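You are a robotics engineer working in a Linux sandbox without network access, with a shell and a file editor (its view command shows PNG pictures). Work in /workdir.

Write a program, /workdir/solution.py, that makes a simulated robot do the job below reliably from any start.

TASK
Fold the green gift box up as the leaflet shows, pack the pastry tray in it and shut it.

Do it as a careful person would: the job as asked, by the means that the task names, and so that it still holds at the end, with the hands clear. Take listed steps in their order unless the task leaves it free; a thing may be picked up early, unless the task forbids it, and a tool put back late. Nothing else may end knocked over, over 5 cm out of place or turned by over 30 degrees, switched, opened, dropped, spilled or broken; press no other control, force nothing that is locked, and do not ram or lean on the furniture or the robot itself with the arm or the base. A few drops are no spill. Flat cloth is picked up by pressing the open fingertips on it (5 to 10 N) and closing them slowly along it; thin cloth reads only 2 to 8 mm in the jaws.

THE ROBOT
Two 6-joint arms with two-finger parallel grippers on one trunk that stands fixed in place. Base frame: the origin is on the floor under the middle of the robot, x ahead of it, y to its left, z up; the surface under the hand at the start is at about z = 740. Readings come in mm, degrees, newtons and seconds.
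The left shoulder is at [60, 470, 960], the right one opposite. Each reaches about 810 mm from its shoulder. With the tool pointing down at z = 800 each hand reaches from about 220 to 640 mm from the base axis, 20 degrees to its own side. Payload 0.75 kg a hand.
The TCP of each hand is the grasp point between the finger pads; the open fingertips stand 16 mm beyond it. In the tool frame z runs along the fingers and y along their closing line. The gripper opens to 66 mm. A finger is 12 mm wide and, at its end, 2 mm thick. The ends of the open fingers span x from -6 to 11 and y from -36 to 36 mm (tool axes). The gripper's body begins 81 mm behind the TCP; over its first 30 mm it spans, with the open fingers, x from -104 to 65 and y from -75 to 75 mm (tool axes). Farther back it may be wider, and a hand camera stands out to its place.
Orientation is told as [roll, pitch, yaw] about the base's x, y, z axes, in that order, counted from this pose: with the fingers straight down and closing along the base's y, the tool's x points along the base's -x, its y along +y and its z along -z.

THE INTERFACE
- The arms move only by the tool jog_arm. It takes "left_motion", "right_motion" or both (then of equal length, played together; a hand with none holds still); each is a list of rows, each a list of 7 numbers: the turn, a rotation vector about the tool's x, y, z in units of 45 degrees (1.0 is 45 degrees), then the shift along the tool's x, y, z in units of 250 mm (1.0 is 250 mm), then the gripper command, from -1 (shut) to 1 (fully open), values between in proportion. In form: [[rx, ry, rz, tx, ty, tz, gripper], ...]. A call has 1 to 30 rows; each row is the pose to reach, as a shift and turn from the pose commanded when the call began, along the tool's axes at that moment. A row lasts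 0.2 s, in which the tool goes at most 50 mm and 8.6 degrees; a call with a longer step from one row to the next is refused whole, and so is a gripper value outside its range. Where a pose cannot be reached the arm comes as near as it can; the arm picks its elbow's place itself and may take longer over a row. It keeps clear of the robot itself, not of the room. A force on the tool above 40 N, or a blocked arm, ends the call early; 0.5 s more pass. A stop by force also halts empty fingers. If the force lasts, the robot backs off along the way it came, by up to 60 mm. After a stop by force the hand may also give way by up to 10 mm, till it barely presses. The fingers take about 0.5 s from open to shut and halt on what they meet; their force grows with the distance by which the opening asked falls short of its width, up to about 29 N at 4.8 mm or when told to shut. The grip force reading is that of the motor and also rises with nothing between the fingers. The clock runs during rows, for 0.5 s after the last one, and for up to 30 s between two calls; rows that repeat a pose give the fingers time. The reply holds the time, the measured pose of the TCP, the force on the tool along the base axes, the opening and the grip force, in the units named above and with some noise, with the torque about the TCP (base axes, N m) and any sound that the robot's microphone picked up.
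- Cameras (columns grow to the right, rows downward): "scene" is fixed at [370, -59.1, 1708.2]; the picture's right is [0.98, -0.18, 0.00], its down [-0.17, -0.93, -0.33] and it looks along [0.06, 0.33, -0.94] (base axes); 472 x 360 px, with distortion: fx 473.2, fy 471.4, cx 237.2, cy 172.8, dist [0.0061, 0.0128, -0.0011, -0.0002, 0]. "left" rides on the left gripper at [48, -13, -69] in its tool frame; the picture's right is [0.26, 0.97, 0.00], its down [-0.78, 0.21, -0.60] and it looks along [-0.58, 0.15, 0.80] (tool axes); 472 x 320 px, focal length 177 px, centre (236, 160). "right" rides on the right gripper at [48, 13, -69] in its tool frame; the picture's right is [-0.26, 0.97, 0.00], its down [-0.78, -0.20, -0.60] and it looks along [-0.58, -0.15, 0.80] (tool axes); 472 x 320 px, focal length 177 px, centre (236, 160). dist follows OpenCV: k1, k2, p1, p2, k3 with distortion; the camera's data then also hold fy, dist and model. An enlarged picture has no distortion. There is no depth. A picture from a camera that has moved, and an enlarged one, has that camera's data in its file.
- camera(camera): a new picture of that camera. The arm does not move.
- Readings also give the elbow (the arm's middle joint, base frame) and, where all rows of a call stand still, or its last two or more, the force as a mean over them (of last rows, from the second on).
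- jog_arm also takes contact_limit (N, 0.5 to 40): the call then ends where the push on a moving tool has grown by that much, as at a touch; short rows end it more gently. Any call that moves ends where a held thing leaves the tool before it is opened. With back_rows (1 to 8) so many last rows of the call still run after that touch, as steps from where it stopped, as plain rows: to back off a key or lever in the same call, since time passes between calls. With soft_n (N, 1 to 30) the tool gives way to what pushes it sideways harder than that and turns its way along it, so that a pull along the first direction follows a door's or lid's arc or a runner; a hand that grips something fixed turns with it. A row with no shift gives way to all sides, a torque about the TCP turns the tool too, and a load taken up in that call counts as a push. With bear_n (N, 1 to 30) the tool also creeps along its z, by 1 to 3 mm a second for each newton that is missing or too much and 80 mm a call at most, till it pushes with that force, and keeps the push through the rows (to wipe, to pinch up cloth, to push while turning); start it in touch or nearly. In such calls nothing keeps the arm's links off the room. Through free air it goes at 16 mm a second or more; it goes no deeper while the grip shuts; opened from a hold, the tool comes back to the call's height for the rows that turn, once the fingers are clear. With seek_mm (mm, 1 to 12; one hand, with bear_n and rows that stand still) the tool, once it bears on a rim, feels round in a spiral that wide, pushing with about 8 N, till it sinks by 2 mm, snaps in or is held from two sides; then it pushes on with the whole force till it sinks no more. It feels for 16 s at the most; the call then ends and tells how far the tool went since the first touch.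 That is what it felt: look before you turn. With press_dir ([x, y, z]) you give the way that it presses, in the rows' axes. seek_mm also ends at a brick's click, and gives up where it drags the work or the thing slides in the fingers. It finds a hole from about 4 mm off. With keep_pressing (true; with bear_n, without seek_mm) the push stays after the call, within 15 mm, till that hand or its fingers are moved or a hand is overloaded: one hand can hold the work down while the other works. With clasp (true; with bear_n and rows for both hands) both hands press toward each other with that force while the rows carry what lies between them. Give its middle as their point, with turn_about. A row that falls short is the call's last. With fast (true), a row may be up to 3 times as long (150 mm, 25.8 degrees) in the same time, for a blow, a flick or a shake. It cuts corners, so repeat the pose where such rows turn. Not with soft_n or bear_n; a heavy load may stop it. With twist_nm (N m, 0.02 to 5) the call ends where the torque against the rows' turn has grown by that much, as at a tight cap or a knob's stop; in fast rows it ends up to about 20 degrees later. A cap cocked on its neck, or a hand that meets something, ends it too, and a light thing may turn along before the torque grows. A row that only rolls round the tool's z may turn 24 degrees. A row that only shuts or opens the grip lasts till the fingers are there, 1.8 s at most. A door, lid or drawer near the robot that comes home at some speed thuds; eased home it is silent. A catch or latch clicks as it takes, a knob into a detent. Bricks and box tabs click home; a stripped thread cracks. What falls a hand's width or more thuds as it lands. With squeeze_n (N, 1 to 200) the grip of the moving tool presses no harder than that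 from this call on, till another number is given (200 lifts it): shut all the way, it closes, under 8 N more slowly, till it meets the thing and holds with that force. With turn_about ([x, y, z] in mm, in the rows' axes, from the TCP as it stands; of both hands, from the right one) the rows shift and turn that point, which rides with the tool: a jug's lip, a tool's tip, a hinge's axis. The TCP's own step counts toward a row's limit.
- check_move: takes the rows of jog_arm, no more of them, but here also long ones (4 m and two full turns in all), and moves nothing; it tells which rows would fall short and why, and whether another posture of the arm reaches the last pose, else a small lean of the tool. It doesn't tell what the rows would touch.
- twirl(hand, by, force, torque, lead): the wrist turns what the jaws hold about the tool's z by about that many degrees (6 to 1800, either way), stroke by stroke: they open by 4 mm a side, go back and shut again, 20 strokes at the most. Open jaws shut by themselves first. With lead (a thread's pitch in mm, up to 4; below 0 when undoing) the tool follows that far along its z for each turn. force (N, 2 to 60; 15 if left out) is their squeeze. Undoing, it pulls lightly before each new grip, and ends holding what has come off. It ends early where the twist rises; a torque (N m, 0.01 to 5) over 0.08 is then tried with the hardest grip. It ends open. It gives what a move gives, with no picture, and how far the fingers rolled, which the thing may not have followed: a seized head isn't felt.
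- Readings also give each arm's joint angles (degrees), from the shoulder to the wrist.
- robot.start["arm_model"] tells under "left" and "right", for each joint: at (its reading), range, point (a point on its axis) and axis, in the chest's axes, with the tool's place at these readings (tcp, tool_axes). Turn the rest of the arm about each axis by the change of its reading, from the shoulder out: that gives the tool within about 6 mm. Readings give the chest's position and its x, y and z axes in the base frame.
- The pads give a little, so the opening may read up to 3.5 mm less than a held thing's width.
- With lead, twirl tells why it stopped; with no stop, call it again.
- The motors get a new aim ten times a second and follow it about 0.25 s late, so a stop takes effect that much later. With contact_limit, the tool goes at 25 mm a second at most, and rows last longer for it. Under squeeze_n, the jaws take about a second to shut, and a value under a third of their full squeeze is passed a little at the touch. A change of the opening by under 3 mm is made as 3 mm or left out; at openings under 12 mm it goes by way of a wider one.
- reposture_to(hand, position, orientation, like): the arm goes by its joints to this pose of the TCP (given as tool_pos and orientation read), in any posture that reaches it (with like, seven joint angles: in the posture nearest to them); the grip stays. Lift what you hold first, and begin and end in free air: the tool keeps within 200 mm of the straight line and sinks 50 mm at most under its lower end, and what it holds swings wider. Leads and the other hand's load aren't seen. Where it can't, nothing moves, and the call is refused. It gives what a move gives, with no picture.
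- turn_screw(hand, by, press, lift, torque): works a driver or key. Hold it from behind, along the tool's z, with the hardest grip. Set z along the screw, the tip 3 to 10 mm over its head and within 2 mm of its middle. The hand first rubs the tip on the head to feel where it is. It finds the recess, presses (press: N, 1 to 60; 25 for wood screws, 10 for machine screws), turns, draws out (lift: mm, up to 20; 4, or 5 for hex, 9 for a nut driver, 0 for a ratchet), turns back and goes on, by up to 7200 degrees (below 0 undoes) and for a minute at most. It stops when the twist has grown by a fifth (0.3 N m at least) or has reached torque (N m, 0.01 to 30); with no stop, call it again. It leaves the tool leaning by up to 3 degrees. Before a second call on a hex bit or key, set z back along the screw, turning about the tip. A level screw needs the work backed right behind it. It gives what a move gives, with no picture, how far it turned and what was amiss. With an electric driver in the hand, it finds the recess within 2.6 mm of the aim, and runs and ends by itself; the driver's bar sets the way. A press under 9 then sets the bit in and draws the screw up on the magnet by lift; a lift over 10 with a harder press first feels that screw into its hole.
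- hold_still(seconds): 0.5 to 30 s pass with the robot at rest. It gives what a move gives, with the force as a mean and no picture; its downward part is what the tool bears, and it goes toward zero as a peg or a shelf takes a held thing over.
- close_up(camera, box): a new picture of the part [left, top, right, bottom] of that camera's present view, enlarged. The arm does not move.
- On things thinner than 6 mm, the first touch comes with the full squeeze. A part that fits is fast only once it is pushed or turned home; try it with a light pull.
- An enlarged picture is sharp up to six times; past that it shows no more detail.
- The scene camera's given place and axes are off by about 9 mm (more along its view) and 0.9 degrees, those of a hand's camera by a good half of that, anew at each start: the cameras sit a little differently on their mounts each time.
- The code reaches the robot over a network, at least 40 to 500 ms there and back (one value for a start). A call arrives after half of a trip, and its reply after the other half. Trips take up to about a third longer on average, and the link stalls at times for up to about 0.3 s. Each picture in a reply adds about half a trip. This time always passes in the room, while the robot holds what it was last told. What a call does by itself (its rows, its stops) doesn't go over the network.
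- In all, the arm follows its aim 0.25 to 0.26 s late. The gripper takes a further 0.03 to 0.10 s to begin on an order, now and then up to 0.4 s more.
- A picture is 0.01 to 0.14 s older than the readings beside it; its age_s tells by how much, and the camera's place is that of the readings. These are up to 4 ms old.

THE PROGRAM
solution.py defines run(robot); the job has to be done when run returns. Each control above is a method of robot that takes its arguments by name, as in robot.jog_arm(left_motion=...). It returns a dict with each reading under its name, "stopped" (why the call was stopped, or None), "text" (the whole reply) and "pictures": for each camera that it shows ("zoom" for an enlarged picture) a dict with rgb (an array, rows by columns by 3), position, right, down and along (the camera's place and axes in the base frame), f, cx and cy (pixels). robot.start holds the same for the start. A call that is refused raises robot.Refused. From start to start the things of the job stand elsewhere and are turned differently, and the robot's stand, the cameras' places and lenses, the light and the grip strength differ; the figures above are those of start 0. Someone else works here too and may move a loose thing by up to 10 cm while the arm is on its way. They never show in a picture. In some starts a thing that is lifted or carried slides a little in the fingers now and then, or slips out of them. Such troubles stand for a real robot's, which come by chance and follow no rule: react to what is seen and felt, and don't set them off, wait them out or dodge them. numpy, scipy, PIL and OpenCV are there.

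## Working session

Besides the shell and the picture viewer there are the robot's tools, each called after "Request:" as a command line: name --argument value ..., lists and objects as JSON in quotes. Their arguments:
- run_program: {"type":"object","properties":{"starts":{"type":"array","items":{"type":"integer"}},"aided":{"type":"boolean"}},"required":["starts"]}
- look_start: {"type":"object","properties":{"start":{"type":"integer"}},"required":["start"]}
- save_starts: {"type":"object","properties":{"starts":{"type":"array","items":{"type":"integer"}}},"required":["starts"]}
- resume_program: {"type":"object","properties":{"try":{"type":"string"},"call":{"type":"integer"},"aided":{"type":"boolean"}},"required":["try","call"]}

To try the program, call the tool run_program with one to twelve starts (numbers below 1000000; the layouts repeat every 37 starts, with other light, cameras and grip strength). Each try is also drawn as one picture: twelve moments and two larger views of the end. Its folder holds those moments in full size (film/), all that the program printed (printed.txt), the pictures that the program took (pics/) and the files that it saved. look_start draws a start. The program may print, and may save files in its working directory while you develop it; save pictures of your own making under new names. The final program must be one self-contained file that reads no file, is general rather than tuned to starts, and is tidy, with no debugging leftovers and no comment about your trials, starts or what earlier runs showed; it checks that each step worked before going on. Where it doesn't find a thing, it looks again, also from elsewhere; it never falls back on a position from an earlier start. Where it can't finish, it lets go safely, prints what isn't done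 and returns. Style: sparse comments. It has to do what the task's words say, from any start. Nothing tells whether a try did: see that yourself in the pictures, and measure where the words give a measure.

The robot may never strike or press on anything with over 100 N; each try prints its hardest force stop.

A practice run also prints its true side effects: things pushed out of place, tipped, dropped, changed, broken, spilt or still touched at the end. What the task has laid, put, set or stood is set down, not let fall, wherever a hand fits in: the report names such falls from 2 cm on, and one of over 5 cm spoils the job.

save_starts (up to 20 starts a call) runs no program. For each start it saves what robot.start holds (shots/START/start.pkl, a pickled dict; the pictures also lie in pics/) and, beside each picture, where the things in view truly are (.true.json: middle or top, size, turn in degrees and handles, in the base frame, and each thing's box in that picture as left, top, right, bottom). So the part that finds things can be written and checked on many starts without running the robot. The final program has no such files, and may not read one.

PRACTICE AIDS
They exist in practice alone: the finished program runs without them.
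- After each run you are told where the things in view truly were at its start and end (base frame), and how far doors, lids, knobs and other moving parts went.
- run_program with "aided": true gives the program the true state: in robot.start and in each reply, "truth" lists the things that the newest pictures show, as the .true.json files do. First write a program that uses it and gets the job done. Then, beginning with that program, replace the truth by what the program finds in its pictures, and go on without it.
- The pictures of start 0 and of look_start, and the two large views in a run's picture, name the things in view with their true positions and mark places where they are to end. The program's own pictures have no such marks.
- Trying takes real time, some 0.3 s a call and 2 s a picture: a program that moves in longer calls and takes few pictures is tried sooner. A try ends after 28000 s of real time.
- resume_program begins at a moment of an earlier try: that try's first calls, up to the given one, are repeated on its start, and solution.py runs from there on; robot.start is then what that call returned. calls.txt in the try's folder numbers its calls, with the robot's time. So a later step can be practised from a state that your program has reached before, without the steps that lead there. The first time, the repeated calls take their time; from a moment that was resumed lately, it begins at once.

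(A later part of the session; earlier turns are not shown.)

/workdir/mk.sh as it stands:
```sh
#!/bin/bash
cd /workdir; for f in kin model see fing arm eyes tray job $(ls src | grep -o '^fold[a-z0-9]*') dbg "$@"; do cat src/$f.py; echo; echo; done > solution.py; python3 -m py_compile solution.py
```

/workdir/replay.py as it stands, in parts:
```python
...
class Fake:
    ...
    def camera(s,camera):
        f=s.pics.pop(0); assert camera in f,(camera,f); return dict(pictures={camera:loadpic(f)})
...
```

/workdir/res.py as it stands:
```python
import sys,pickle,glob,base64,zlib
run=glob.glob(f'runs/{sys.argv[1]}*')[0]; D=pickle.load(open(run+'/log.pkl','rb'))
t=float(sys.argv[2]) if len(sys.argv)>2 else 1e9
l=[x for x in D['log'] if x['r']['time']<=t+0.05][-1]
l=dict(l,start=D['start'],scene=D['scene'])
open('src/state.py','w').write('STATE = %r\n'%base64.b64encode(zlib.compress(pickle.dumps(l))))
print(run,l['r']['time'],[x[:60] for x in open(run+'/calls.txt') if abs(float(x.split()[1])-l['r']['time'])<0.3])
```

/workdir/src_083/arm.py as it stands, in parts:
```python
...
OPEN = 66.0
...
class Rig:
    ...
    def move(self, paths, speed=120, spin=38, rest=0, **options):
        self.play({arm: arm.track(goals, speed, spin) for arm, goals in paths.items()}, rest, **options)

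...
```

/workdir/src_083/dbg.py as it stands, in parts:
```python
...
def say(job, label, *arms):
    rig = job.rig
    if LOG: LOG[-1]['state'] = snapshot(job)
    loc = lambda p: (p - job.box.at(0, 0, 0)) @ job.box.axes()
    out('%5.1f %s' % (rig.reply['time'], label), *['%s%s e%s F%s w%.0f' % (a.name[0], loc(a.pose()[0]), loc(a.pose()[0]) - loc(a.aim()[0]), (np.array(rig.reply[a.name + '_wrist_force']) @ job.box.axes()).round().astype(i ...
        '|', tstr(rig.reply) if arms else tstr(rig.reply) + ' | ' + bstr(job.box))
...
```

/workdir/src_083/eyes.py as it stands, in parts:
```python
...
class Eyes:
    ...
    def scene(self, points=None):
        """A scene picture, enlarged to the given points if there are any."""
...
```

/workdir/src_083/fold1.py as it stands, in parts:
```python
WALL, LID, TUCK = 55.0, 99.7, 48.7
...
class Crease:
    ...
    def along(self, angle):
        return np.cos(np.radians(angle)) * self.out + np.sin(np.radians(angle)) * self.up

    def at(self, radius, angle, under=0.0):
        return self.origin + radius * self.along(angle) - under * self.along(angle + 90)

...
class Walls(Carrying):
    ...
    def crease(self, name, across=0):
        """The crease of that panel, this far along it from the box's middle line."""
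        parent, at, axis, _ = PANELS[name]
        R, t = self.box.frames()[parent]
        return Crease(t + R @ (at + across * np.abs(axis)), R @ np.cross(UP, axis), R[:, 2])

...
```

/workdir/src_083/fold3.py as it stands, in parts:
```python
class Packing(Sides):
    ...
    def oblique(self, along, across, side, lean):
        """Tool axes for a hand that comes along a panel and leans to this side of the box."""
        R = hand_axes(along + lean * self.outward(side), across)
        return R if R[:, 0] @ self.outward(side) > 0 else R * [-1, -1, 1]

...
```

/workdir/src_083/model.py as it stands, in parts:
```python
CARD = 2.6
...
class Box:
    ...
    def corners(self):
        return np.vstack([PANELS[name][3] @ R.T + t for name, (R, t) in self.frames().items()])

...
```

```bash
cd /workdir && cat src/fold3.py
```

```text
class Packing(Sides):
    """Putting the tray in, folding the lid's flaps and shutting it."""

    def tray_is_in(self):
        """Look down into the box: the tray has to hide its floor and none of its rim."""
        arm = self.right
        self.rig.travel({arm: (self.box.at(0, 50, 135), hand_axes(UP, self.box.axes()[:, 0]), OPEN)}, 200, 2)
        self.look([arm], ['lid', 'tuck'])
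        view = self.eyes.hand(arm)
        self.withdraw(arm, height=200)

        def card(us, vs, height):
            return view.sample(view.green, view.project([[self.box.at(u, v, height) for u in us] for v in vs])) > 0.1

        floor = card(range(-12, 21, 4), range(-40, 41, 5), 22).mean()
        rim = min(card(range(-40, 41, 4), sign * np.array([81, 84, 87]), 57).any(0).mean() for sign in (1, -1))
        out('   floor %.2f rim %.2f' % (floor, rim))
        if floor > 0.4 or rim < 0.7:
            return False
        middle, yaw = self.box.place()[:2], self.box.state['yaw']
        self.tray = match_tray(view, middle - 18, middle + 18, [yaw + 90, yaw - 90], 1.0, TABLE + 17)[1]
        return True

    def carry_in(self):
        arm = self.right
        if self.retries:
            self.search_tray()
        self.face_box([self.left])
        self.pick_tray()
        start, (u, v, _) = arm.aim()[0], self.box.axes().T
        over = lambda aside, lift: (self.box.at(2, aside, self.grip_height + CARD + lift),
                                    hand_axes(UP, self.box.axes()[:, 0] * np.sign(u @ arm.aim()[1][:, 1])))
        way = [] if (start - over(0, 0)[0]) @ v > 185 else [(start + 55 * UP,), over(195, 70)]
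        self.rig.move({arm: way + [over(195, 18)]}, rest=2)
        self.look([self.left], ['lid'])
        held, reach = arm.pose()[0], 40 if self.retries < 2 else 9
        place = find_tray(self.eyes.hand(arm), held[:2] - reach, held[:2] + reach, held[2] - self.grip_height + 14)
        if arm.width < 47:
            raise Failed('the tray has left the fingers')
        slid = 0 if place is None else (place[:2] - held[:2]) @ v[:2]
        say(self, 'over box %.1f' % slid, arm)
        if self.retries < 2 and (place is None or abs(slid) > 15):
            raise Failed('the tray does not sit well in the fingers')
        self.rig.move({arm: [over(180, 70), over(-slid, 70),
                             Goal(*over(-slid, 62), time=0.4), Goal(*over(-slid, 15), time=0.8)]})
        self.put_tray(over(-slid, 0)[0], 63)
        self.withdraw(self.left)

    def pack_tray(self):
        """Put the tray in the middle of the box, so that the lid's wings find room at its ends."""
        arm = self.right
        self.bring_box(LID_NEAR)
        if not (self.retries and self.tray_is_in()):
            self.carry_in()
        for _ in range(3):
            if not self.tray_is_in():
                raise Failed('the tray does not lie in the box')
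            tip, (u, v, _) = point(*self.tray[:2], 15 + CARD), self.box.axes().T
            aside = (tip - self.box.at(0, 0, 0)) @ v
            say(self, 'aside %.1f' % aside, arm)
            if abs(aside) < 6:
                return
            self.rig.travel({arm: (tip + 70 * UP, hand_axes(UP, u), OPEN)}, 200)
            self.grip_tray(tip)
            self.rig.move({arm: [(tip + 4 * UP,), (tip - aside * v + 4 * UP,)]}, speed=30)
            self.put_tray(tip - aside * v, 63)

    def oblique(self, along, across, side, lean):
        """Tool axes for a hand that comes along a panel and leans to this side of the box."""
        R = hand_axes(along + lean * self.outward(side), across)
        return R if R[:, 0] @ self.outward(side) > 0 else R * [-1, -1, 1]

    def wing_goal(self, side, angle):
        crease = self.crease(side + ' wing', 165)
        R = hand_axes(UP - SIDES[side] * Y + np.interp(angle, [0, 130], [-0.27, 0.15]) * X, Y)
        push = crease.along(angle + 90)
        return crease.at(36, angle, CARD / 2 + overhang(R, push)), R, 0, 1.5 * push * (angle > 0)

    def fold_wing(self, side):
        """One hand pinches the lid, the other sweeps the wing."""
        worker, holder = self.crew(side)
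        name, other = side + ' wing', 'left' if side == 'right' else 'right'
        self.loosen([name])
        self.bring_box(LID_NEAR)

        def grip(angle, out=0):
            lid = self.crease('lid', -25 * SIDES[side])
            R = self.oblique(lid.along(angle), lid.along(angle + 90), other, 0.4)
            return lid.at(86, angle) - out * R[:, 2], R

        self.approach({holder: (*grip(self.box.state['lid'], 85), 50)}, 200)
        rest = self.box.state['lid']
        self.rig.move({holder: [grip(rest), Goal(time=0.4), Goal(grip=0), Goal(time=0.4),
                                grip((rest - 15) / 2), grip(-15)]}, speed=70)
        self.box.state['lid'] = -15
        tip, R = self.wing_goal(side, -25)[:2]
        self.rig.travel({worker: (tip + 45 * self.outward(side) + 15 * UP, R, 0)}, 130, 1)
        self.look([worker], ['lid'], 4)
        self.rig.move({worker: [self.wing_goal(side, a) for a in (-25, 0, 20, 40, 60, 80, 100, 120, 135)]}, speed=60)
        crease = self.crease(name, 165)
        self.overbend(worker, lambda a: self.wing_goal(side, a), lambda: crease.angle_of(worker.pose()[0], 5), 149)
        tip, R = self.wing_goal(side, 60)[:2]
        self.rig.move({worker: [self.wing_goal(side, a) for a in (130, 110, 90)]
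                       + [(tip, R, 0, FREE), (tip + 45 * self.outward(side) + 20 * UP,)]}, speed=80)
        self.rig.move({holder: [grip(-27), Goal(grip=50), grip(-27, 85)]}, speed=80)
        self.box.state.update({name: 92, 'lid': -30})
        self.withdraw(worker, holder, height=200)
        self.look([], ['lid', 'tuck'], scans=[[name]])
        self.demand(name, 75)

    def hold_rim(self, goal, height=200):
        self.hold(self.left, (0, -86, 57), self.crease('right outer').hand(38), self.right, goal, height)

    def fold_tuck(self):
        worker, holder = self.right, self.left
        self.bring_box(LID_NEAR)

        def goal(angle, tuck, out=0):
            lid, lean = self.crease('lid', -20), np.interp(tuck, [0, 80], [0.45, 0.9])
            R = self.oblique(lid.along(angle + tuck), lid.along(angle + tuck + 90), 'left', lean)
            return lid.at(LID, angle) + 25 * lid.along(angle + tuck) - out * R[:, 2], R

        lid, tuck = self.box.state['lid'], self.box.state['tuck']
        self.hold_rim((*goal(lid, tuck, 55), 40))
        self.rig.move({worker: [goal(lid, tuck), Goal(time=0.4), Goal(grip=0), Goal(time=0.4)]
                       + [goal(*pose) for pose in np.linspace((lid, tuck), (-32, 115), 7)]}, speed=60, rest=20)
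        say(self, 'tuck bent', worker, holder)
        self.rig.move({worker: [goal(-30, 90), goal(-28, 70), Goal(grip=40), goal(-28, 70, 60)]}, speed=80, rest=1)
        self.box.state.update({'lid': -30, 'tuck': 65})
        self.look([worker, holder], ['lid', 'tuck'], 10)
        self.demand('tuck', 50)
        self.unhold(holder)

    def open_lid(self):
        """Push a half-shut lid back by the edge of its tuck."""
        worker, holder = self.right, self.left
        rest, tuck = self.box.state['lid'], self.box.state['tuck']

        def goal(angle, ahead=0):
            lid = self.crease('lid', 10)
            R = self.oblique(lid.along(4), lid.along(94), 'left', np.interp(angle, [-40, 40], [0.5, 0.9]))
            return lid.at(LID, angle) + TUCK * lid.along(angle + tuck) + ahead * lid.up + 30 * R[:, 2], R, 0

        self.hold_rim(goal(rest, 16), 150)
        self.rig.move({worker: [goal(angle) for angle in np.linspace(rest, -55, 9)]}, speed=60, rest=20)
        say(self, 'opened', worker)
        self.rig.move({worker: [goal(-30), goal(-5, 10), (goal(-5, 25)[0] + 50 * UP,)]}, speed=60)
        self.unhold(holder)
        self.withdraw(worker, holder, height=240)
        self.box.state['lid'] = 0
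        self.inspect()

    def shut_lid(self):
        """Bring the lid over with one finger while the other keeps the tuck bent till it is inside the front wall."""
        worker, holder = self.right, self.left
        if self.box.state['lid'] > 30 and self.box.state['tuck'] < 85:
            self.open_lid()
        if self.box.state['lid'] < 30:
            self.bring_box(LID_NEAR)
            if self.box.state['tuck'] < 50:
                self.fold_tuck()

        def goal(angle, depth, lean=0, width=OPEN, tuck=None):
            lid, push = self.crease('lid'), 0
            rear = lid.at(LID - depth, angle, CARD / 2)
            if tuck:
                front = lid.at(LID, angle) + depth * lid.along(angle + tuck) - CARD / 2 * lid.along(angle + tuck + 90)
                lean, width = angle - 90 + tuck / 2, np.linalg.norm(front - rear)
                push = np.interp(tuck, [65, 110], [0, 3.5])
            R = self.oblique(lid.along(lean), lid.along(lean + 90), 'left', np.interp(lean, [-25, 25], [0.45, 0.85]))
            return rear + width / 2 * lid.along(lean + 90) + 2.6 * lid.along(lean), R, width, -push * lid.along(lean)

        rest = min(self.box.state['lid'], 25)
        tip, R = goal(rest - 6, 20, -15)[:2]
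        self.hold_rim((tip - 85 * R[:, 2], R, OPEN))
        opening = [goal(a, 20, np.interp(a, [-30, 10], [-15, -25])) for a in np.linspace(rest - 6, 28, 5)]
        self.rig.move({worker: opening + [goal(32, 30, tuck=65), goal(36, 32, tuck=90)]}, speed=50)
        for bend in 120, 128, 136:
            self.rig.move({worker: [goal(41, 33, tuck=bend), goal(50, 33, tuck=bend)]}, speed=50)
            say(self, 'half shut', worker)
            self.rig.move({worker: [goal(59, 32, tuck=bend), goal(68, 29, tuck=bend - 5)]}, speed=40)
            say(self, 'tuck in', worker)
            if worker.pose()[0][2] < worker.aim()[0][2] + 6:
                break
        else:
            self.rig.move({worker: [goal(41, 33, tuck=bend), goal(32, 30, tuck=65), opening[-1]]}, speed=50)
            raise Failed('the tuck does not go inside the front wall')
        self.rig.move({worker: [goal(70, 27, 0, 45), goal(80, 22, 0, 50), goal(90, 18, 0, 50), Goal(push=-8 * UP)]},
                      speed=40, rest=20)
        say(self, 'pressed', worker, holder)
        self.rig.move({worker: [Goal(push=FREE), (worker.aim()[0] + 60 * UP,)]}, speed=40)
        self.unhold(holder)
        self.withdraw(worker, holder)
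        self.box.state.update({'lid': 88, 'tuck': 90})
        self.inspect()
        self.demand('lid', 81)
        self.demand('tuck', 78)
```

View /workdir/runs/084_start11009/film.png

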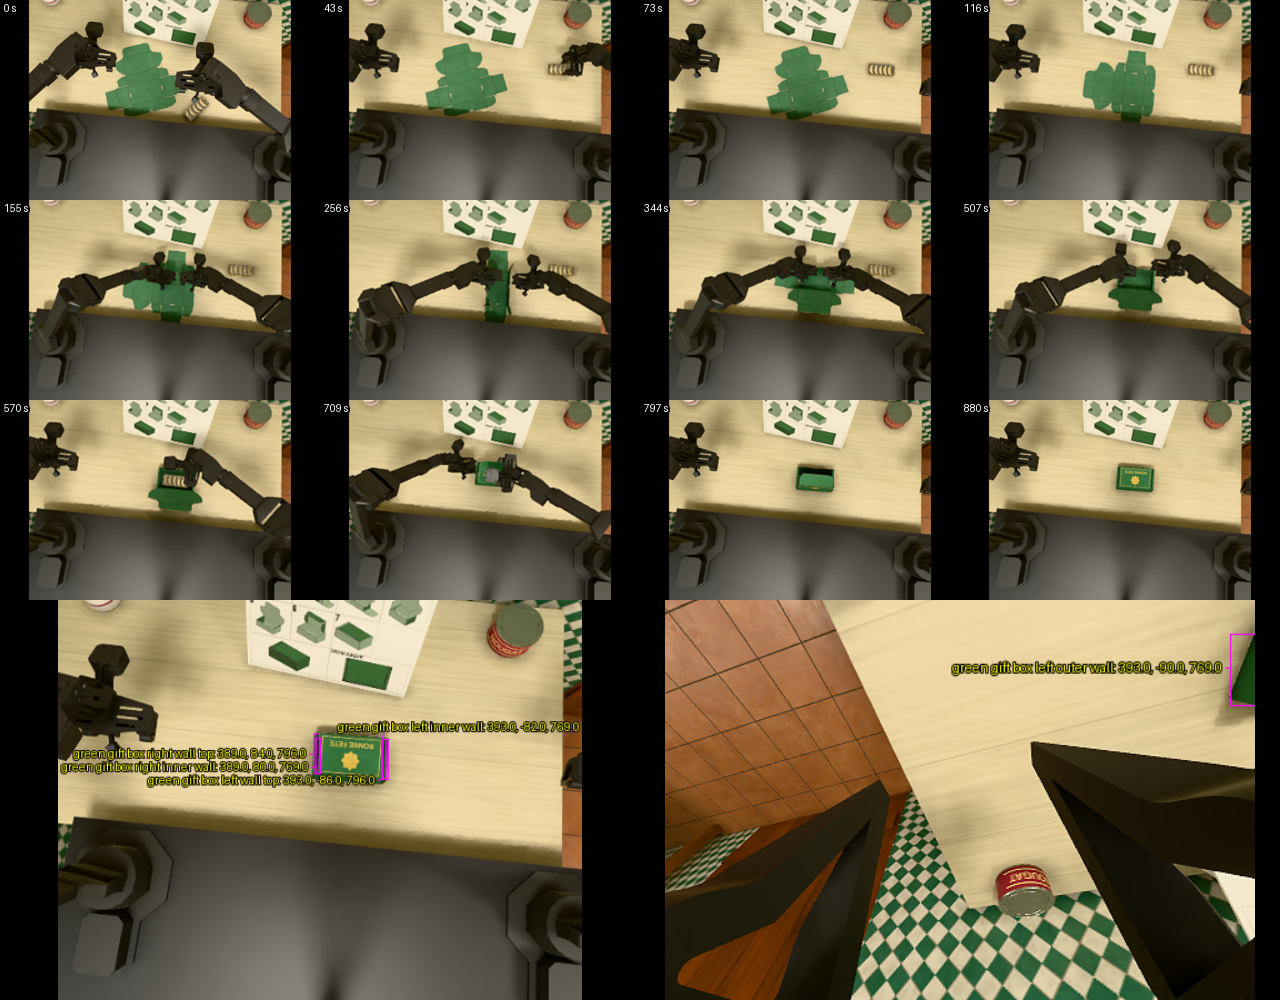

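```bash
cd /workdir && ls runs/084_start11009/film; python3 an5.py 084_start11009 686 712 | cut -c1-220; cat an5.py; grep -h "half shut\|tuck in\| pressed r.* l\[" runs/084_start1100[0-5]/log.txt | sed -E 's/ tray [0-9,-]+ y-?[0-9]+ t[0-9]+//' | cut -c1-190
```

```text
00_0s.png
01_43s.png
02_73s.png
03_116s.png
04_155s.png
05_256s.png
06_344s.png
07_507s.png
08_570s.png
09_709s.png
10_797s.png
11_880s.png
687.3 box [400.  -4. 741.] y92.0 t0.0 lwt=94.3 liw=84.9 row=89.5 rwt=94.8 riw=84.4 fw=89.5 bw=89.9 L[398.5  90.1 829.1] R[301.3 -44.9 957.4] w0,66 []
689.6 box [400.  -4. 741.] y92.0 t0.0 lwt=94.3 liw=84.9 row=89.6 rwt=94.8 riw=84.5 fw=89.5 bw=89.9 L[397.8  91.6 810.9] R[301.5 -44.5 957.8] w0,66 []
695.1 box [409.   7. 741.] y88.0 t0.0 low=89.5 lwt=94.0 liw=85.2 row=90.4 rwt=94.1 riw=85.1 fw=89.6 bw=91.4 L[411.7 103.3 810.7] R[410.1  -2.2 892.2] w0,60 []
696.9 box [409.   7. 741.] y88.0 t0.0 low=89.5 lwt=94.0 liw=85.2 row=90.5 rwt=94.1 riw=85.1 fw=89.6 bw=91.4 L[411.6 103.3 810.7] R[421.7  -6.4 869. ] w0,51 []
698.4 box [409.   7. 741.] y88.0 t0.0 low=89.5 lwt=94.0 liw=85.2 row=90.4 rwt=94.1 riw=85.1 fw=89.6 bw=90.3 L[411.5 103.3 810.8] R[437.   -7.3 847.1] w0,51 []
700.9 box [409.   7. 741.] y88.0 t0.0 low=89.5 lwt=94.0 liw=85.2 row=90.5 rwt=94.1 riw=85.1 fw=89.6 bw=90.1 L[411.5 103.3 810.7] R[419.6  -6.6 866.2] w0,49 []
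702.5 box [409.   7. 741.] y88.0 t0.0 low=89.5 lwt=94.0 liw=85.2 row=90.4 rwt=94.1 riw=85.1 fw=89.6 bw=90.0 L[411.3 103.3 810.7] R[435.6  -7.4 844. ] w0,49 []
704.4 box [409.   7. 741.] y88.0 t0.0 low=89.5 lwt=94.0 liw=85.2 row=90.4 rwt=94.1 riw=85.1 fw=89.6 bw=89.8 L[411.2 103.3 810.7] R[418.   -7.  864.6] w0,48 []
706.1 box [408.   7. 741.] y88.0 t0.0 low=89.5 lwt=94.0 liw=85.2 row=90.5 rwt=94.1 riw=85.1 fw=89.6 bw=89.7 L[411.2 103.1 810.8] R[435.5  -7.3 840.7] w0,48 []
709.4 box [413.   7. 741.] y91.0 t0.0 low=89.5 lwt=94.0 liw=85.2 row=90.2 rwt=94.1 riw=85.2 fw=89.6 bw=91.3 L[411.  103.1 810.6] R[395.4   2.3 902. ] w0,66 []
710.9 box [413.   7. 741.] y91.0 t0.0 low=89.5 lwt=94.0 liw=85.2 row=90.3 rwt=94.1 riw=85.2 fw=89.6 bw=91.2 L[410.8 103.1 810.5] R[395.2   3.3 903.9] w0,66 []
import sys,pickle,glob,numpy as np
np.set_printoptions(precision=1,suppress=True,linewidth=200)
run=sorted(glob.glob(f'runs/{sys.argv[1]}*'))[-1]; D=pickle.load(open(run+'/log.pkl','rb'))
t0,t1=map(float,sys.argv[2:4])
for l in D['log']:
    r=l['r']
    if t0<=r['time']<=t1:
        T={t['name'].replace('green gift box ',''):t for t in r.get('truth') or []}
        b=T.get('green gift box')
        s='%.1f '%r['time']+('box %s y%.1f t%.1f'%(np.array(b['centre']),b['yaw'],b['tilt']) if b else '')
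        for k in ('left outer wall','left wall top','left inner wall','right outer wall','right wall top','right inner wall','front wall','back wall'):
            if k in T: s+=' %s=%.1f'%(''.join(w[0] for w in k.split()),T[k]['now'])
        s+=' L%s R%s w%.0f,%.0f'%(np.array(r['left_tool_pos']),np.array(r['right_tool_pos']),r['left_gripper_width'],r['right_gripper_width'])
        print(s, [x for x in r['text'].split('\n') if 'heard' in x])
700.3 half shut r[-22.1   1.6 102.1] e[-7.5  1.6  4.4] F[4 5 4] w36 | box 401,5,741 y179 t0 Lt=88 Rt=95 Ri=84 Ro=90 Li=91 LFe=89 LBe=89 F=90 B=90 lid=53 tuck=113 Lw=94 Rw=93
701.6 tuck in r[-32.2   2.4  80.5] e[-4.9  2.4  2.7] F[9 8 4] w33 | box 401,5,741 y179 t0 Lt=88 Rt=95 Ri=84 Ro=90 Li=91 LFe=89 LBe=89 F=90 B=90 lid=69 tuck=114 Lw=94 Rw=93
709.3 pressed r[-49.3  -3.4  57.5] e[ 4.8 -3.4 -4.5] F[2 0 5] w50 l[ -7.5 -90.6  58.3] e[-7.5 -4.6  0.1] F[-2 -3 17] w0 | box 401,5,741 y179 t0 Lt=88 Rt=95 Ri=85 Ro=90 Li=92 LFe=89 LBe=89 F=
597.0 half shut r[-21.6   2.  103. ] e[-7.1  2.   5.2] F[2 3 5] w34 | box 384,-3,741 y180 t0 Lt=94 Rt=95 Ri=84 Ro=90 Li=85 RFe=89 RBe=89 F=90 B=90 lid=54 tuck=110 Lw=90 Rw=95
598.2 tuck in r[-30.5   2.5  81.1] e[-3.2  2.5  3.3] F[6 5 4] w33 | box 384,-3,741 y180 t0 Lt=94 Rt=95 Ri=84 Ro=90 Li=85 Lo=90 RFe=89 RBe=89 F=90 lid=70 tuck=110 Lw=90 Rw=95
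605.9 pressed r[-50.8  -3.3  58.5] e[ 3.3 -3.3 -3.5] F[ 0 -1  5] w50 l[ -1.3 -86.7  58.4] e[-1.3 -0.7  0.1] F[ 0 -1 16] w0 | box 384,-3,741 y180 t0 Lt=94 Rt=95 Ri=84 Ro=90 Li=85 Lo=90 RFe=89
577.8 half shut r[-21.8   2.1 101.8] e[-7.3  2.1  4.1] F[5 6 4] w36 | box 391,-3,741 y178 t0 Lt=94 Rt=94 Ri=85 Ro=90 Li=85 Lo=90 LBe=89 F=90 B=90 lid=53 tuck=109 Lw=92 Rw=94
579.6 tuck in r[-32.1   2.1  79.9] e[-4.7  2.1  2.1] F[8 8 5] w33 | box 391,-3,741 y178 t0 Lt=94 Rt=94 Ri=85 Ro=90 Li=85 Lo=90 LBe=89 F=90 B=90 lid=69 tuck=111 Lw=92 Rw=94
587.4 pressed r[-48.8  -3.6  58.2] e[ 5.4 -3.6 -3.9] F[ 2 -1  5] w50 l[ -0.3 -85.9  57.2] e[-0.3  0.1 -1. ] F[ 0 -2 18] w0 | box 391,-3,741 y178 t0 Lt=94 Rt=94 Ri=85 Ro=90 Li=85 Lo=90 LBe=89
775.5 half shut r[-21.5   1.9 102.6] e[-7.   1.9  4.8] F[3 7 6] w35 | box 401,11,741 y181 t0 Lt=94 Rt=94 Ri=85 Ro=90 Li=85 Lo=90 LBe=89 F=90 B=90 lid=52 tuck=114 Lw=92 Rw=93
777.4 tuck in r[-31.5   2.7  80.4] e[-4.1  2.7  2.6] F[8 8 5] w32 | box 401,11,741 y180 t0 Lt=94 Rt=94 Ri=85 Ro=90 Li=86 Lo=90 LBe=89 F=90 B=90 lid=67 tuck=115 Lw=92 Rw=93
785.5 pressed r[-49.4  -2.4  57. ] e[ 4.7 -2.4 -5. ] F[6 5 5] w51 l[ -2.6 -90.2  56.4] e[-2.6 -4.2 -1.9] F[ 0 -2 15] w0 | box 400,11,741 y180 t0 Lt=93 Rt=94 Ri=85 Ro=90 Li=86 Lo=90 LBe=89 F=
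597.9 half shut r[-21.    1.4 103.2] e[-6.5  1.4  5.4] F[4 3 4] w36 | box 388,-5,741 y179 t0 Lt=94 Rt=95 Ri=85 Ro=90 Li=85 Lo=90 RBe=90 F=90 B=90 lid=54 tuck=108 Lw=92 Rw=94
599.2 tuck in r[-30.7   1.5  81. ] e[-3.4  1.5  3.2] F[8 8 4] w33 | box 388,-5,741 y179 t0 Lt=94 Rt=95 Ri=85 Ro=90 Li=86 Lo=90 RBe=90 F=90 B=90 lid=70 tuck=110 Lw=92 Rw=94
606.8 pressed r[-50.1  -2.4  58.5] e[ 4.  -2.4 -3.5] F[2 1 7] w49 l[ -1.3 -86.7  57.7] e[-1.3 -0.7 -0.5] F[ 0  0 15] w0 | box 388,-5,741 y179 t0 Lt=94 Rt=95 Ri=85 Ro=90 Li=86 Lo=90 RBe=90 F=
593.8 half shut r[-20.5   2.5 102.3] e[-5.9  2.5  4.5] F[6 6 4] w35 | box 401,-1,741 y180 t0 Lt=94 Rt=94 Ri=85 Ro=90 Li=86 Lo=90 RBe=90 F=90 B=90 lid=50 tuck=116 Lw=94 Rw=94
595.5 tuck in r[-28.9   1.6  81. ] e[-1.6  1.6  3.2] F[10  9  6] w33 | box 401,-1,741 y180 t0 Lt=94 Rt=94 Ri=85 Ro=90 Li=86 Lo=90 RBe=90 F=90 B=90 lid=64 tuck=120 Lw=94 Rw=94
603.1 pressed r[-50.4  -3.2  57.4] e[ 3.8 -3.2 -4.7] F[6 3 7] w50 l[ -2.5 -87.5  57.9] e[-2.5 -1.5 -0.3] F[ 0 -1 16] w0 | box 401,-1,741 y180 t0 Lt=94 Rt=94 Ri=85 Ro=90 Li=86 Lo=90 RBe=90 F=
```

```bash
cd /workdir && python3 res.py 084_start11009 679.8; grep -n "" runs/084_start11009/calls.txt | sed -n '345,372p' | cut -c1-110; grep -h "look" runs/084_start*/log.txt | grep "Rw=9. | est.*tuck=6" | sed -E 's/ tray.*\| est/ est/' | awk 'NR%2==0' | cut -c1-120; cat src/fold1.py | sed -n '1,110p'
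```

```text
runs/084_start11009 675.6 ['326 675.6 s jog_arm\n']
345:345 710.9 s jog_arm
346:346 713.1 s jog_arm
347:347 715.5 s jog_arm
348:348 717.6 s jog_arm
349:349 721.3 s jog_arm
350:350 724.5 s jog_arm
351:351 724.9 s camera
352:352 725.6 s close_up
353:353 730.0 s jog_arm
354:354 730.5 s camera
355:355 731.1 s camera
356:356 735.1 s jog_arm
357:357 735.5 s close_up
358:358 741.2 s jog_arm
359:359 745.3 s jog_arm
360:360 745.7 s camera
361:361 746.4 s close_up
362:362 748.1 s jog_arm
363:363 750.9 s jog_arm
364:364 752.5 s jog_arm
365:365 755.0 s jog_arm
366:366 758.6 s jog_arm
367:367 759.0 s camera
368:368 759.8 s close_up
369:369 763.8 s jog_arm
370:370 764.2 s camera
371:371 764.9 s camera
372:372 765.5 s close_up
577.6 look 0.92 0.92 | box 394,-1,741 y180 t0 est 390.3,-2.6 y179.6 F=89 B=89 lid=-32 tuck=64 LFe=90 LBe=90 Lw=92 Lo=90 
495.8 look 0.92 0.92 | box 391,3,741 y180 t0 est 395.1,3.0 y180.0 F=89 B=89 lid=-32 tuck=6 LFe=90 LBe=90 Lw=92 Lo=90 Li=
519.3 look 0.87 0.87 | box 391,3,741 y181 t0 est 394.8,2.8 y180.4 F=89 B=89 lid=-32 tuck=65 LFe=90 LBe=90 Lw=92 Lo=90 Li
689.2 look 0.96 0.96 | box 398,-1,741 y181 t0 est 397.6,-0.7 y181.4 F=89 B=89 lid=-32 tuck=65 LFe=90 LBe=90 Lw=92 Lo=90 
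585.6 look 0.96 0.96 | box 385,-3,741 y180 t0 est 384.1,-4.5 y180.6 F=89 B=89 lid=-31 tuck=66 LFe=90 LBe=90 Lw=92 Lo=90 
566.3 look 0.93 0.93 | box 391,-3,741 y179 t0 est 394.9,-4.5 y178.1 F=89 B=89 lid=-31 tuck=65 LFe=90 LBe=90 Lw=92 Lo=90 
763.1 look 0.93 0.93 | box 398,9,741 y181 t0 est 396.1,4.8 y180.5 F=89 B=89 lid=-31 tuck=65 LFe=90 LBe=90 Lw=92 Lo=90 Li
586.8 look 0.95 0.95 | box 388,-5,741 y180 t0 est 385.2,-3.4 y179.8 F=89 B=89 lid=-31 tuck=63 LFe=90 LBe=90 Lw=92 Lo=90 
582.6 look 0.94 0.94 | box 397,-4,741 y180 t0 est 398.6,-2.3 y179.9 F=89 B=89 lid=-32 tuck=64 LFe=90 LBe=90 Lw=92 Lo=90 
540.2 look 0.92 0.92 | box 397,5,741 y180 t0 est 395.6,5.5 y180.8 F=89 B=89 lid=-31 tuck=67 LFe=90 LBe=90 Lw=92 Lo=90 Li
594.6 look 0.90 0.90 | box 399,1,741 y181 t0 est 396.1,-2.2 y180.3 F=89 B=89 lid=-32 tuck=64 LFe=90 LBe=90 Lw=92 Lo=90 L
640.6 look 0.90 0.90 | box 391,6,741 y178 t0 est 390.9,3.2 y177.8 F=89 B=89 lid=-32 tuck=67 LFe=90 LBe=90 Lw=92 Lo=90 Li
682.9 look 0.81 0.81 | box 400,-4,741 y182 t0 est 394.3,1.1 y181.7 F=89 B=89 lid=-31 tuck=63 LFe=90 LBe=90 Lw=92 Lo=90 L
745.3 look 0.74 0.74 | box 413,7,741 y182 t0 est 407.2,12.5 y183.1 F=89 B=89 lid=11 tuck=60 LFe=90 LBe=90 Lw=92 Lo=90 Li
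WALL, LID, TUCK = 55.0, 99.7, 48.7
LID_NEAR = [*BETWEEN_HANDS, 180]


class Crease:
    """A crease: a point on it, the way in which its panel lies when flat and the way in which it folds."""

    def __init__(self, origin, out, up):
        self.origin, self.out, self.up = origin, out, up

    def along(self, angle):
        return np.cos(np.radians(angle)) * self.out + np.sin(np.radians(angle)) * self.up

    def at(self, radius, angle, under=0.0):
        return self.origin + radius * self.along(angle) - under * self.along(angle + 90)

    def angle_of(self, place, under=0.0):
        out, up = np.array([self.out, self.up]) @ (place - self.origin)
        return (np.degrees(np.arctan2(up, out) + under / np.hypot(out, up)) + 90) % 360 - 90

    def hand(self, lean):
        """Tool axes that lean outward and close across a level crease."""
        return hand_axes(self.along(90 - lean), self.along(-lean) * np.sign(self.out[1]))

    def finger(self, place, lean, width=OPEN):
        """The goal that brings the inner edge of the outer fingertip to the place."""
        return place - width / 2 * self.along(-lean), self.hand(lean), width


class Walls(Carrying):
    """Raising the front and back walls. Card springs back, so each is folded far past its place."""

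    def crease(self, name, across=0):
        """The crease of that panel, this far along it from the box's middle line."""
        parent, at, axis, _ = PANELS[name]
        R, t = self.box.frames()[parent]
        return Crease(t + R @ (at + across * np.abs(axis)), R @ np.cross(UP, axis), R[:, 2])

    def demand(self, name, least):
        if self.box.state[name] < least:
            raise Failed(f'the {name} panel stands at only {self.box.state[name]:.0f} degrees')

    def hold(self, holder, spot, R, worker, goal, height):
        """Press the holder's fingertips on a spot of the box while the worker takes its place."""
        self.approach({holder: (self.box.at(*spot) + 15 * UP, R, 0), worker: goal}, height)
        self.rig.move({holder: [(self.box.at(*spot) + overhang(R) * UP,), Goal(push=-14 * UP)]}, speed=40)
        say(self, 'holding', holder)
        if abs(holder.pose()[0][2] - holder.aim()[0][2]) > 7:
            raise Failed('the holding hand is not on the box')

    def unhold(self, holder, aside=0, back=70):
        tip, R = holder.aim()
        tip = tip - back * R[:, 2]
        self.rig.move({holder: [Goal(push=FREE), (tip,), (tip + aside * holder.side * Y,)]})

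    def pry(self, worker, crease, length, angle, press=8, heft=3):
        """Slide a finger along the table against the flat panel's edge, lift the edge by friction and let go."""
        edge = lambda a, gap=0: crease.finger(crease.at(length + gap, a, 0.9), 10)
        force = lambda a, lift: -(press + min(self.retries, 2)) * crease.along(a) + lift * crease.along(a + 90)
        self.rig.move({worker: [edge(8, 8)]})
        self.rig.move({worker: [edge(0, 6), Goal(push=-10 * UP), (*edge(0), force(0, -3), 0.8)]}, speed=30)
        say(self, 'bearing', worker)
        length -= 1 + 1.3 * np.clip((worker.aim()[0] - worker.pose()[0]) @ crease.out, -3, 6)
        onset = [(*edge(0), force(0, -3), 0.3), (*edge(0), force(0, 0), 0.3), (*edge(3), force(3, heft / 3), 0.6)]
        rise = [(*edge(a), force(a, heft)) for a in np.linspace(10, angle, 4)]
        self.rig.move({worker: onset + rise}, speed=80, rest=1)
        say(self, 'pried', worker)
        self.rig.move({worker: [(*edge(angle - 10, 18), FREE)]})

    def overbend(self, arm, goal, angle_of, target):
        """Fold on till the hand's place tells the target angle, and wait there for the crease to set."""
        aim = target
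        for _ in range(4):
            self.rig.move({arm: [goal(aim)]}, speed=30, rest=3)
            short = target - angle_of()
            if short < 1.5:
                break
            aim = min(aim + short, aim + 6, target + 12)
        self.rig.take(self.robot.hold_still(seconds=4))
        say(self, 'held %.0f %.0f' % (aim, angle_of()), arm)

    def raise_front(self):
        worker, holder = self.right, self.left
        ears = [side + ' front ear' for side in SIDES]
        self.loosen(['front'], *([ear] for ear in ears))
        if self.box.state['front'] > 83:
            return
        self.bring_box([self.middle, 0, 90])
        crease = self.crease('front', -28)
        self.hold(holder, (16, -28, CARD), crease.hand(-33), worker, crease.finger(crease.at(75, 0) + 25 * UP, 10), 90)
        crease = self.crease('front', -28)
        if self.box.state['front'] < 7:
            self.pry(worker, crease, WALL, 46)
            self.box.state['front'] = 12
        self.rig.move({worker: [(crease.at(75, 25), crease.hand(40), 0)]}, rest=1)
        self.look([worker, holder], ['front'])
        self.demand('front', 6)
        crease = self.crease('front', -28)
        goal = lambda a: Goal(crease.at(np.interp(a, [20, 70], [52, 44]), a, 3.3),
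                              push=np.interp(a, [0, 20, 130, 150], [1, 3, 5, 10]) * crease.along(a + 90))
        self.rig.move({worker: [(crease.at(64, 0) + UP, crease.hand(40)), (crease.at(52, 0),)]}, speed=40)
        self.rig.move({worker: [goal(a) for a in np.linspace(8, 135, 9)]}, speed=60)
        self.box.state.update(dict.fromkeys(ears, -26), front=88)
        self.overbend(worker, goal, lambda: crease.angle_of(worker.pose()[0], 3.3), 153)
        self.rig.move({worker: [goal(130), goal(110), Goal(goal(85).tip, push=FREE), (crease.at(110, 45),)]},
                      speed=80, rest=1)
        self.look([worker, holder], ['front'] + ears, 10, [[ear] for ear in ears])
        self.demand('front', 82)
        self.unhold(holder)
```

View /workdir/runs/084_start11009/film/09_709s.png

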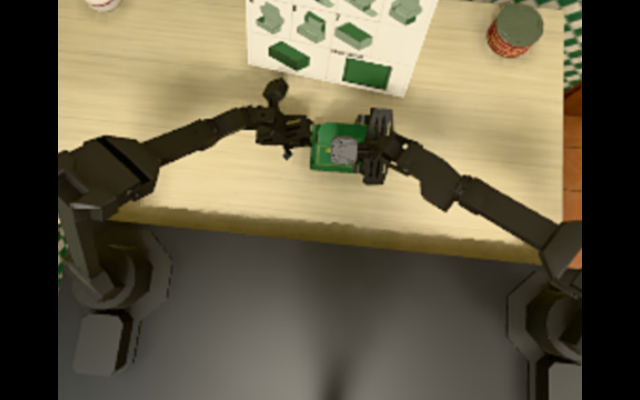

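```bash
cd /workdir && python3 - <<'E'
import re
for run in ('084_start11009',):
    for l in open('runs/%s/log.txt'%run):
        m=re.match(r'\s*([\d.]+) (look [\d.]+|located|survey).*?\| box (-?\d+),(-?\d+),\d+ y(-?\d+).*est (-?[\d.]+),(-?[\d.]+) y(-?[\d.]+)',l)
        if m: print(m[1],m[2],'off %.1f %.1f %.1f'%(float(m[6])-int(m[3]),float(m[7])-int(m[4]),float(m[8])-int(m[5])),end=' | ')
        elif l.startswith('##'): print('\n',l.strip(),end=' ')
        elif 'misfit' in l: print(l.strip(),end=' | ')
E
cat src/eyes.py
```

```text
 ## 0 find the box  t=0 5.0 located off 14.6 17.1 1.2 | 11.4 survey off -0.1 4.6 0.8 | n 4 3 misfit 1.9000614092198578 | 17.7 survey off -2.3 5.7 0.4 | n 7 5 misfit 2.2364687278685573 | 
 ## 1 clear the tray away  t=18 
 ## 2 lay the blank out  t=52 52.4 located off -1.7 5.7 0.4 | 58.0 look 0.95 off -1.7 5.8 0.4 | 72.6 located off -1.3 5.7 -0.2 | 78.5 look 0.94 off -1.3 6.0 -0.2 | 95.4 located off -1.3 5.3 -0.1 | 101.7 look 0.93 off -1.0 5.5 0.0 | 116.3 located off -1.5 5.8 0.2 | 123.6 survey off -1.4 3.4 0.1 | n 11 8 misfit 2.261180432145292 | 130.2 survey off -4.3 3.6 0.2 | n 14 12 misfit 2.5219009839554847 | 137.7 survey off -5.2 3.5 0.3 | n 17 14 misfit 2.5152315629180313 | 
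 ## 3 raise the front wall  t=138 145.2 look 0.98 off -4.9 4.2 0.3 | 161.7 look 0.91 off -4.4 3.6 0.1 | 180.8 look 0.84 off -4.4 3.8 0.6 | 
 ## 4 raise the back wall  t=186 188.3 look 0.84 off -5.0 4.5 0.7 | 209.6 look 0.96 off -4.6 4.3 0.3 | 215.4 look 0.89 off -4.6 4.2 0.3 | 229.8 look 0.80 off -4.3 3.9 -0.3 | 262.4 look 0.90 off -4.1 3.8 0.5 | 
 ## 5 fold the right ears  t=268 273.1 look 0.94 off -4.3 3.7 0.5 | 289.3 located off -4.6 4.3 0.1 | 294.0 look 0.76 off -5.0 5.0 -0.1 | 322.6 look 0.89 off -4.9 4.3 0.1 | 
 ## 6 fold the left ears  t=328 330.0 look 0.91 off -4.8 4.2 0.1 | 358.9 look 0.92 off -4.8 4.1 0.1 | 
 ## 7 lock the left wall  t=364 366.4 look 0.95 off -4.9 4.4 0.1 | 397.4 look 0.94 off -4.8 4.4 0.5 | 428.7 look 0.93 off -4.4 4.5 0.4 | 443.8 look 0.96 off -5.0 4.3 0.3 | 
 ## 8 lock the right wall  t=444 448.4 look 0.94 off -5.0 4.5 0.3 | 465.4 look 0.95 off -4.9 3.9 -0.2 | 496.7 look 0.95 off -5.0 4.8 0.6 | 511.8 look 0.95 off -5.3 5.4 0.9 | 
 ## 9 check the side walls  t=512 511.8 located off -5.2 5.5 0.9 | 523.4 look 0.97 off -5.2 4.9 0.8 | 
 ## 10 pack the tray  t=523 548.3 look 0.97 off -5.3 4.7 0.7 | 568.6 look 0.92 off -5.6 4.6 0.7 | 
 ## 11 fold the left wing  t=574 578.7 look 0.88 off -4.9 5.6 1.0 | 589.4 look 0.78 off -4.5 5.7 0.1 | 610.5 look 0.83 off -5.4 5.5 0.0 | 
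 ## 12 fold the right wing  t=610 615.3 look 0.84 off -5.5 5.7 0.0 | 625.9 look 0.81 off -5.4 6.0 -0.1 | 649.1 look 0.66 off -5.4 3.2 0.0 | 
 ## 13 fold the tuck  t=649 653.9 look 0.82 off -5.4 5.7 0.1 | 675.6 look 0.79 off -5.5 3.4 0.6 | 
 ## 14 shut the lid  t=680 682.9 look 0.81 off -5.7 5.1 -0.3 | 724.5 located off -5.4 5.8 -0.2 | 735.1 look 0.85 off -3.9 3.4 -0.1 | 745.3 look 0.74 off -5.8 5.5 1.1 | 758.6 located off -5.9 6.0 0.0 | 763.8 look 0.66 off -6.0 5.9 -0.2 | 796.5 located off -5.8 5.2 0.6 | 807.1 look 0.90 off -4.8 4.6 1.6 | 816.8 located off -5.7 5.2 0.6 | 827.4 look 0.90 off -4.7 4.5 1.6 | 835.6 look 0.79 off -5.4 5.1 0.7 | 868.5 located off -4.0 5.6 0.4 | 879.1 look 0.81 off -3.8 2.8 0.8 | def find_box(view, box, yaws):
    """Place and heading of the box, folded as it is thought to be, in a scene picture, or None."""
    cell = 4.0
    x, y = np.meshgrid(np.arange(-150, 950, cell), np.arange(-700, 800, cell), indexing='ij')
    pixels = view.project(np.dstack([x, y, np.full_like(x, TABLE)]))
    votes = (view.holds(pixels, 0) * view.sample(view.card, pixels)).astype(np.float32)
    best = 0.35, None
    for yaw in yaws:
        shape = np.zeros((151, 151), np.uint8)
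        for name, (R, t) in box.frames({**box.state, 'yaw': yaw}).items():
            shadow = view.on_plane(view.project(PANELS[name][3] @ R.T + t), TABLE) - box.at(0, 0, 0)
            cv2.fillPoly(shape, [np.round(shadow[:, 1::-1] / cell + 75).astype(np.int32)], 1)
        shape = 2.0 * shape - cv2.dilate(shape, np.ones((11, 11)))
        score = cv2.matchTemplate(votes, shape.astype(np.float32), cv2.TM_CCORR) / np.abs(shape).sum()
        i, j = np.unravel_index(score.argmax(), score.shape)
        if score[i, j] > best[0]:
            best = score[i, j], (x[i + 75, j + 75], y[i + 75, j + 75], yaw)
    return best[1]


def nudged(pose, x):
    return pose[0] + x[:3], rot(np.radians(x[3:6])) @ pose[1]


def sight_blank(view, box, spread, reach):
    """Pose of a camera in the frame of the flat blank and the root of its information, or None."""
    frames, best, guesses = box.frames(), (None, 60, None), [np.zeros(6)]
    if reach > 12:
        guesses += list(np.random.default_rng(0).normal(0, 0.45, (6, 6)) * spread)
    if reach > 16 and (place := find_box(view, box, box.state['yaw'] + np.arange(-12, 13, 3))):
        spin = box.state['yaw'] - place[2]
        eye = box.at(0, 0, 0) + turn(UP, spin) @ (view.p - [*place[:2], TABLE])
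        guesses.append(np.r_[eye - view.p, spin * UP])
    for guess in guesses:
        reaches = [r for r in (24, 16, 10, 6, 4, 3, 3) if r <= reach]
        fit = fit_edges([view], lambda x: (frames, [nudged((view.p, view.R), x)]), guess, spread, reaches)
        best = max(best, fit, key=lambda fit: fit[1])
    if best[0] is None:
        return None
    view.p, view.R = p, R = nudged((view.p, view.R), best[0])
    if agreement([view], frames) < 0.7:
        return None
    axes, origin = frames['base']
    cover = np.linalg.inv(best[2]) + np.diag([0.4] * 3 + [0.08] * 3) ** 2
    return axes.T @ (p - origin), axes.T @ R, np.linalg.cholesky(np.linalg.inv(cover)).T


class Eyes:
    """The three cameras, calibrated together with the arms on the flat blank."""

    ARM_SPREAD = np.array([1.5, 1.5, 1.5, 2.5, 2.5, 2.5, 3, 3, 2, 5, 5, 7, 0.5, 0.5, 0.5])
    SCENE_SPREAD = np.array([7, 7, 12, 0.8, 0.8, 0.8])

    def __init__(self, rig):
        self.rig, self.robot = rig, rig.robot
        self.nominal = View(rig.robot.start['pictures']['scene'])
        self.errors = np.zeros(6)
        self.sightings, self.places, self.fingers = [], [], []
        self.told_mounts = {}
        for name, arm in rig.arms.items():
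            view, (p, R) = View(rig.robot.start['pictures'][name]), arm.told
            self.told_mounts[name] = R.T @ (view.p - p), R.T @ view.R

    def scene(self, points=None):
        """A scene picture, enlarged to the given points if there are any."""
        if points is None:
            view = View(self.robot.camera(camera='scene')['pictures']['scene'])
        else:
            pixels = self.nominal.project(points, nudged((self.nominal.p, self.nominal.R), self.errors))
            middle = (pixels.min(0) + pixels.max(0)) / 2
            half = self.nominal.size / 2 * np.clip(((np.ptp(pixels, axis=0) + 20) / self.nominal.size).max(), 0.2, 1)
            middle = np.clip(middle, half, self.nominal.size - half)
            part = np.r_[middle - half, middle + half].tolist()
            view = View(self.robot.close_up(camera='scene', box=part)['pictures']['zoom'])
        view.p, view.R = nudged((self.nominal.p, self.nominal.R), self.errors)
        return view

    def hand(self, arm):
        view = View(self.robot.camera(camera=arm.name)['pictures'][arm.name])
        offset, axes = self.told_mounts[arm.name]
        R = view.R @ axes.T
        arm.q = arm.chain.solve(view.p - R @ offset, R, arm.q)
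        view.p, view.R = arm.eye()
        return view

    def survey(self, box, arms):
        """Sight the flat blank with the scene camera and these hands, and refit the calibration and its place."""
        view = self.scene(box.corners())
        box.fit([view], drift=20)
        sighting = sight_blank(view, box, np.array([40, 40, 25, 2, 2, 2.0]), 10)
        if sighting is not None:
            self.places.append(box.place().tolist())
            self.sightings.append((len(self.places) - 1, None, None, *sighting))
        elif arms and agreement([view], box.frames(), 100) > 0.7:
            box.put(self.places[-1])
        else:
            raise Failed('the blank is not where it was')
        for arm in arms:
            view, sure = self.hand(arm), sum(arm is sighting[1] for sighting in self.sightings) >= 2
            sighting = sight_blank(view, box, np.repeat([7, 2.0] if sure else [20, 5.0], 3), 16 if sure else 24)
            if sighting is not None:
                self.sightings.append((len(self.places) - 1, arm, arm.q, *sighting))
            for sign in (1, -1):
                corners = finger_corners(view, arm.name, arm.width, sign) if arm.width > 60 else None
                if corners is not None:
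                    self.fingers.append((arm, finger_points(arm.width, sign)[1:3], (corners - view.c) / view.f))
        self.calibrate()
        box.put(self.places[-1])

    def calibrate(self):
        arms = list(self.rig.arms.values())
        spread = np.r_[self.ARM_SPREAD, self.ARM_SPREAD, self.SCENE_SPREAD]

        def misses(x):
            errors, places, out = dict(zip(arms, x[:30].reshape(2, 15))), x[36:].reshape(-1, 3), [x[:36] / spread]
            for index, arm, q, p, R, weight in self.sightings:
                eye, axes = arm.eye(q, errors[arm]) if arm else nudged((self.nominal.p, self.nominal.R), x[30:36])
                heading = turn(UP, places[index, 2])
                origin = np.r_[places[index, :2], TABLE + CARD / 2]
                out.append(weight @ np.r_[origin + heading @ p - eye, np.degrees(rotvec(heading @ R @ axes.T))])
            mounts = {arm: arm.mount(errors[arm]) for arm in arms}
            for arm, points, rays in self.fingers:
                local = (points - mounts[arm][0]) @ mounts[arm][1]
                out.append(((local[:, :2] / local[:, 2:] - rays) / 0.008).ravel())
            return out

        x = np.r_[arms[0].errors, arms[1].errors, self.errors, np.ravel(self.places)]
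        for scale in 200, 40, 15, 8, 5, 5:
            parts = misses(x)
            miss = np.concatenate(parts)
            weight = np.concatenate([np.full(len(part), 1 / (1 + part @ part / scale ** 2)) for part in parts])
            weight[:36] = 1
            J = np.array([(np.concatenate(misses(x + step)) - miss) / 0.01 for step in 0.01 * np.eye(len(x))]).T
            x = x - np.linalg.lstsq(weight[:, None] * J, weight * miss, rcond=None)[0]
        arms[0].errors, arms[1].errors, self.errors = x[:15], x[15:30], x[30:36]
        self.places = x[36:].reshape(-1, 3).tolist()
        self.misfit = np.concatenate(misses(x))
```

```bash
cd /workdir && python3 res.py 084_start11009 689.6; cat > src/e2.py <<'E'
def lid_goal(self, angle, depth, lean=0, width=OPEN, tuck=None):
    lid, push = self.crease('lid'), 0
    rear = lid.at(LID - depth, angle, CARD / 2)
    if tuck:
        front = lid.at(LID, angle) + depth * lid.along(angle + tuck) - CARD / 2 * lid.along(angle + tuck + 90)
        lean, width = angle - 90 + tuck / 2, np.linalg.norm(front - rear)
        push = np.interp(tuck, [65, 110], [0, 3.5])
    R = self.oblique(lid.along(lean), lid.along(lean + 90), 'left', np.interp(lean, [-25, 25], [0.45, 0.85]))
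    return rear + width / 2 * lid.along(lean + 90) + 2.6 * lid.along(lean), R, width, -push * lid.along(lean)
def script(job):
    worker, holder = job.right, job.left
    goal = partial(lid_goal, job)
    rest = min(job.box.state['lid'], 25)
    opening = [goal(a, 20, np.interp(a, [-30, 10], [-15, -25])) for a in np.linspace(rest - 6, 28, 5)]
    for k, g in enumerate(opening + [goal(32, 30, tuck=65), goal(36, 32, tuck=90), goal(41, 33, tuck=120)]):
        job.rig.move({worker: [g]}, speed=50)
        job.eyes.scene(job.box.corners())
        r = job.robot.camera(camera='left'); job.rig.reply = {**job.rig.reply, 'truth': r['truth'] + job.rig.reply['truth']}
        if k > 2: job.robot.camera(camera='right')
        say(job, 'step %d' % k, worker, holder)
E
./mk.sh state e2
```

```text
runs/084_start11009 689.6 ['336 689.6 s jog_arm\n']
```

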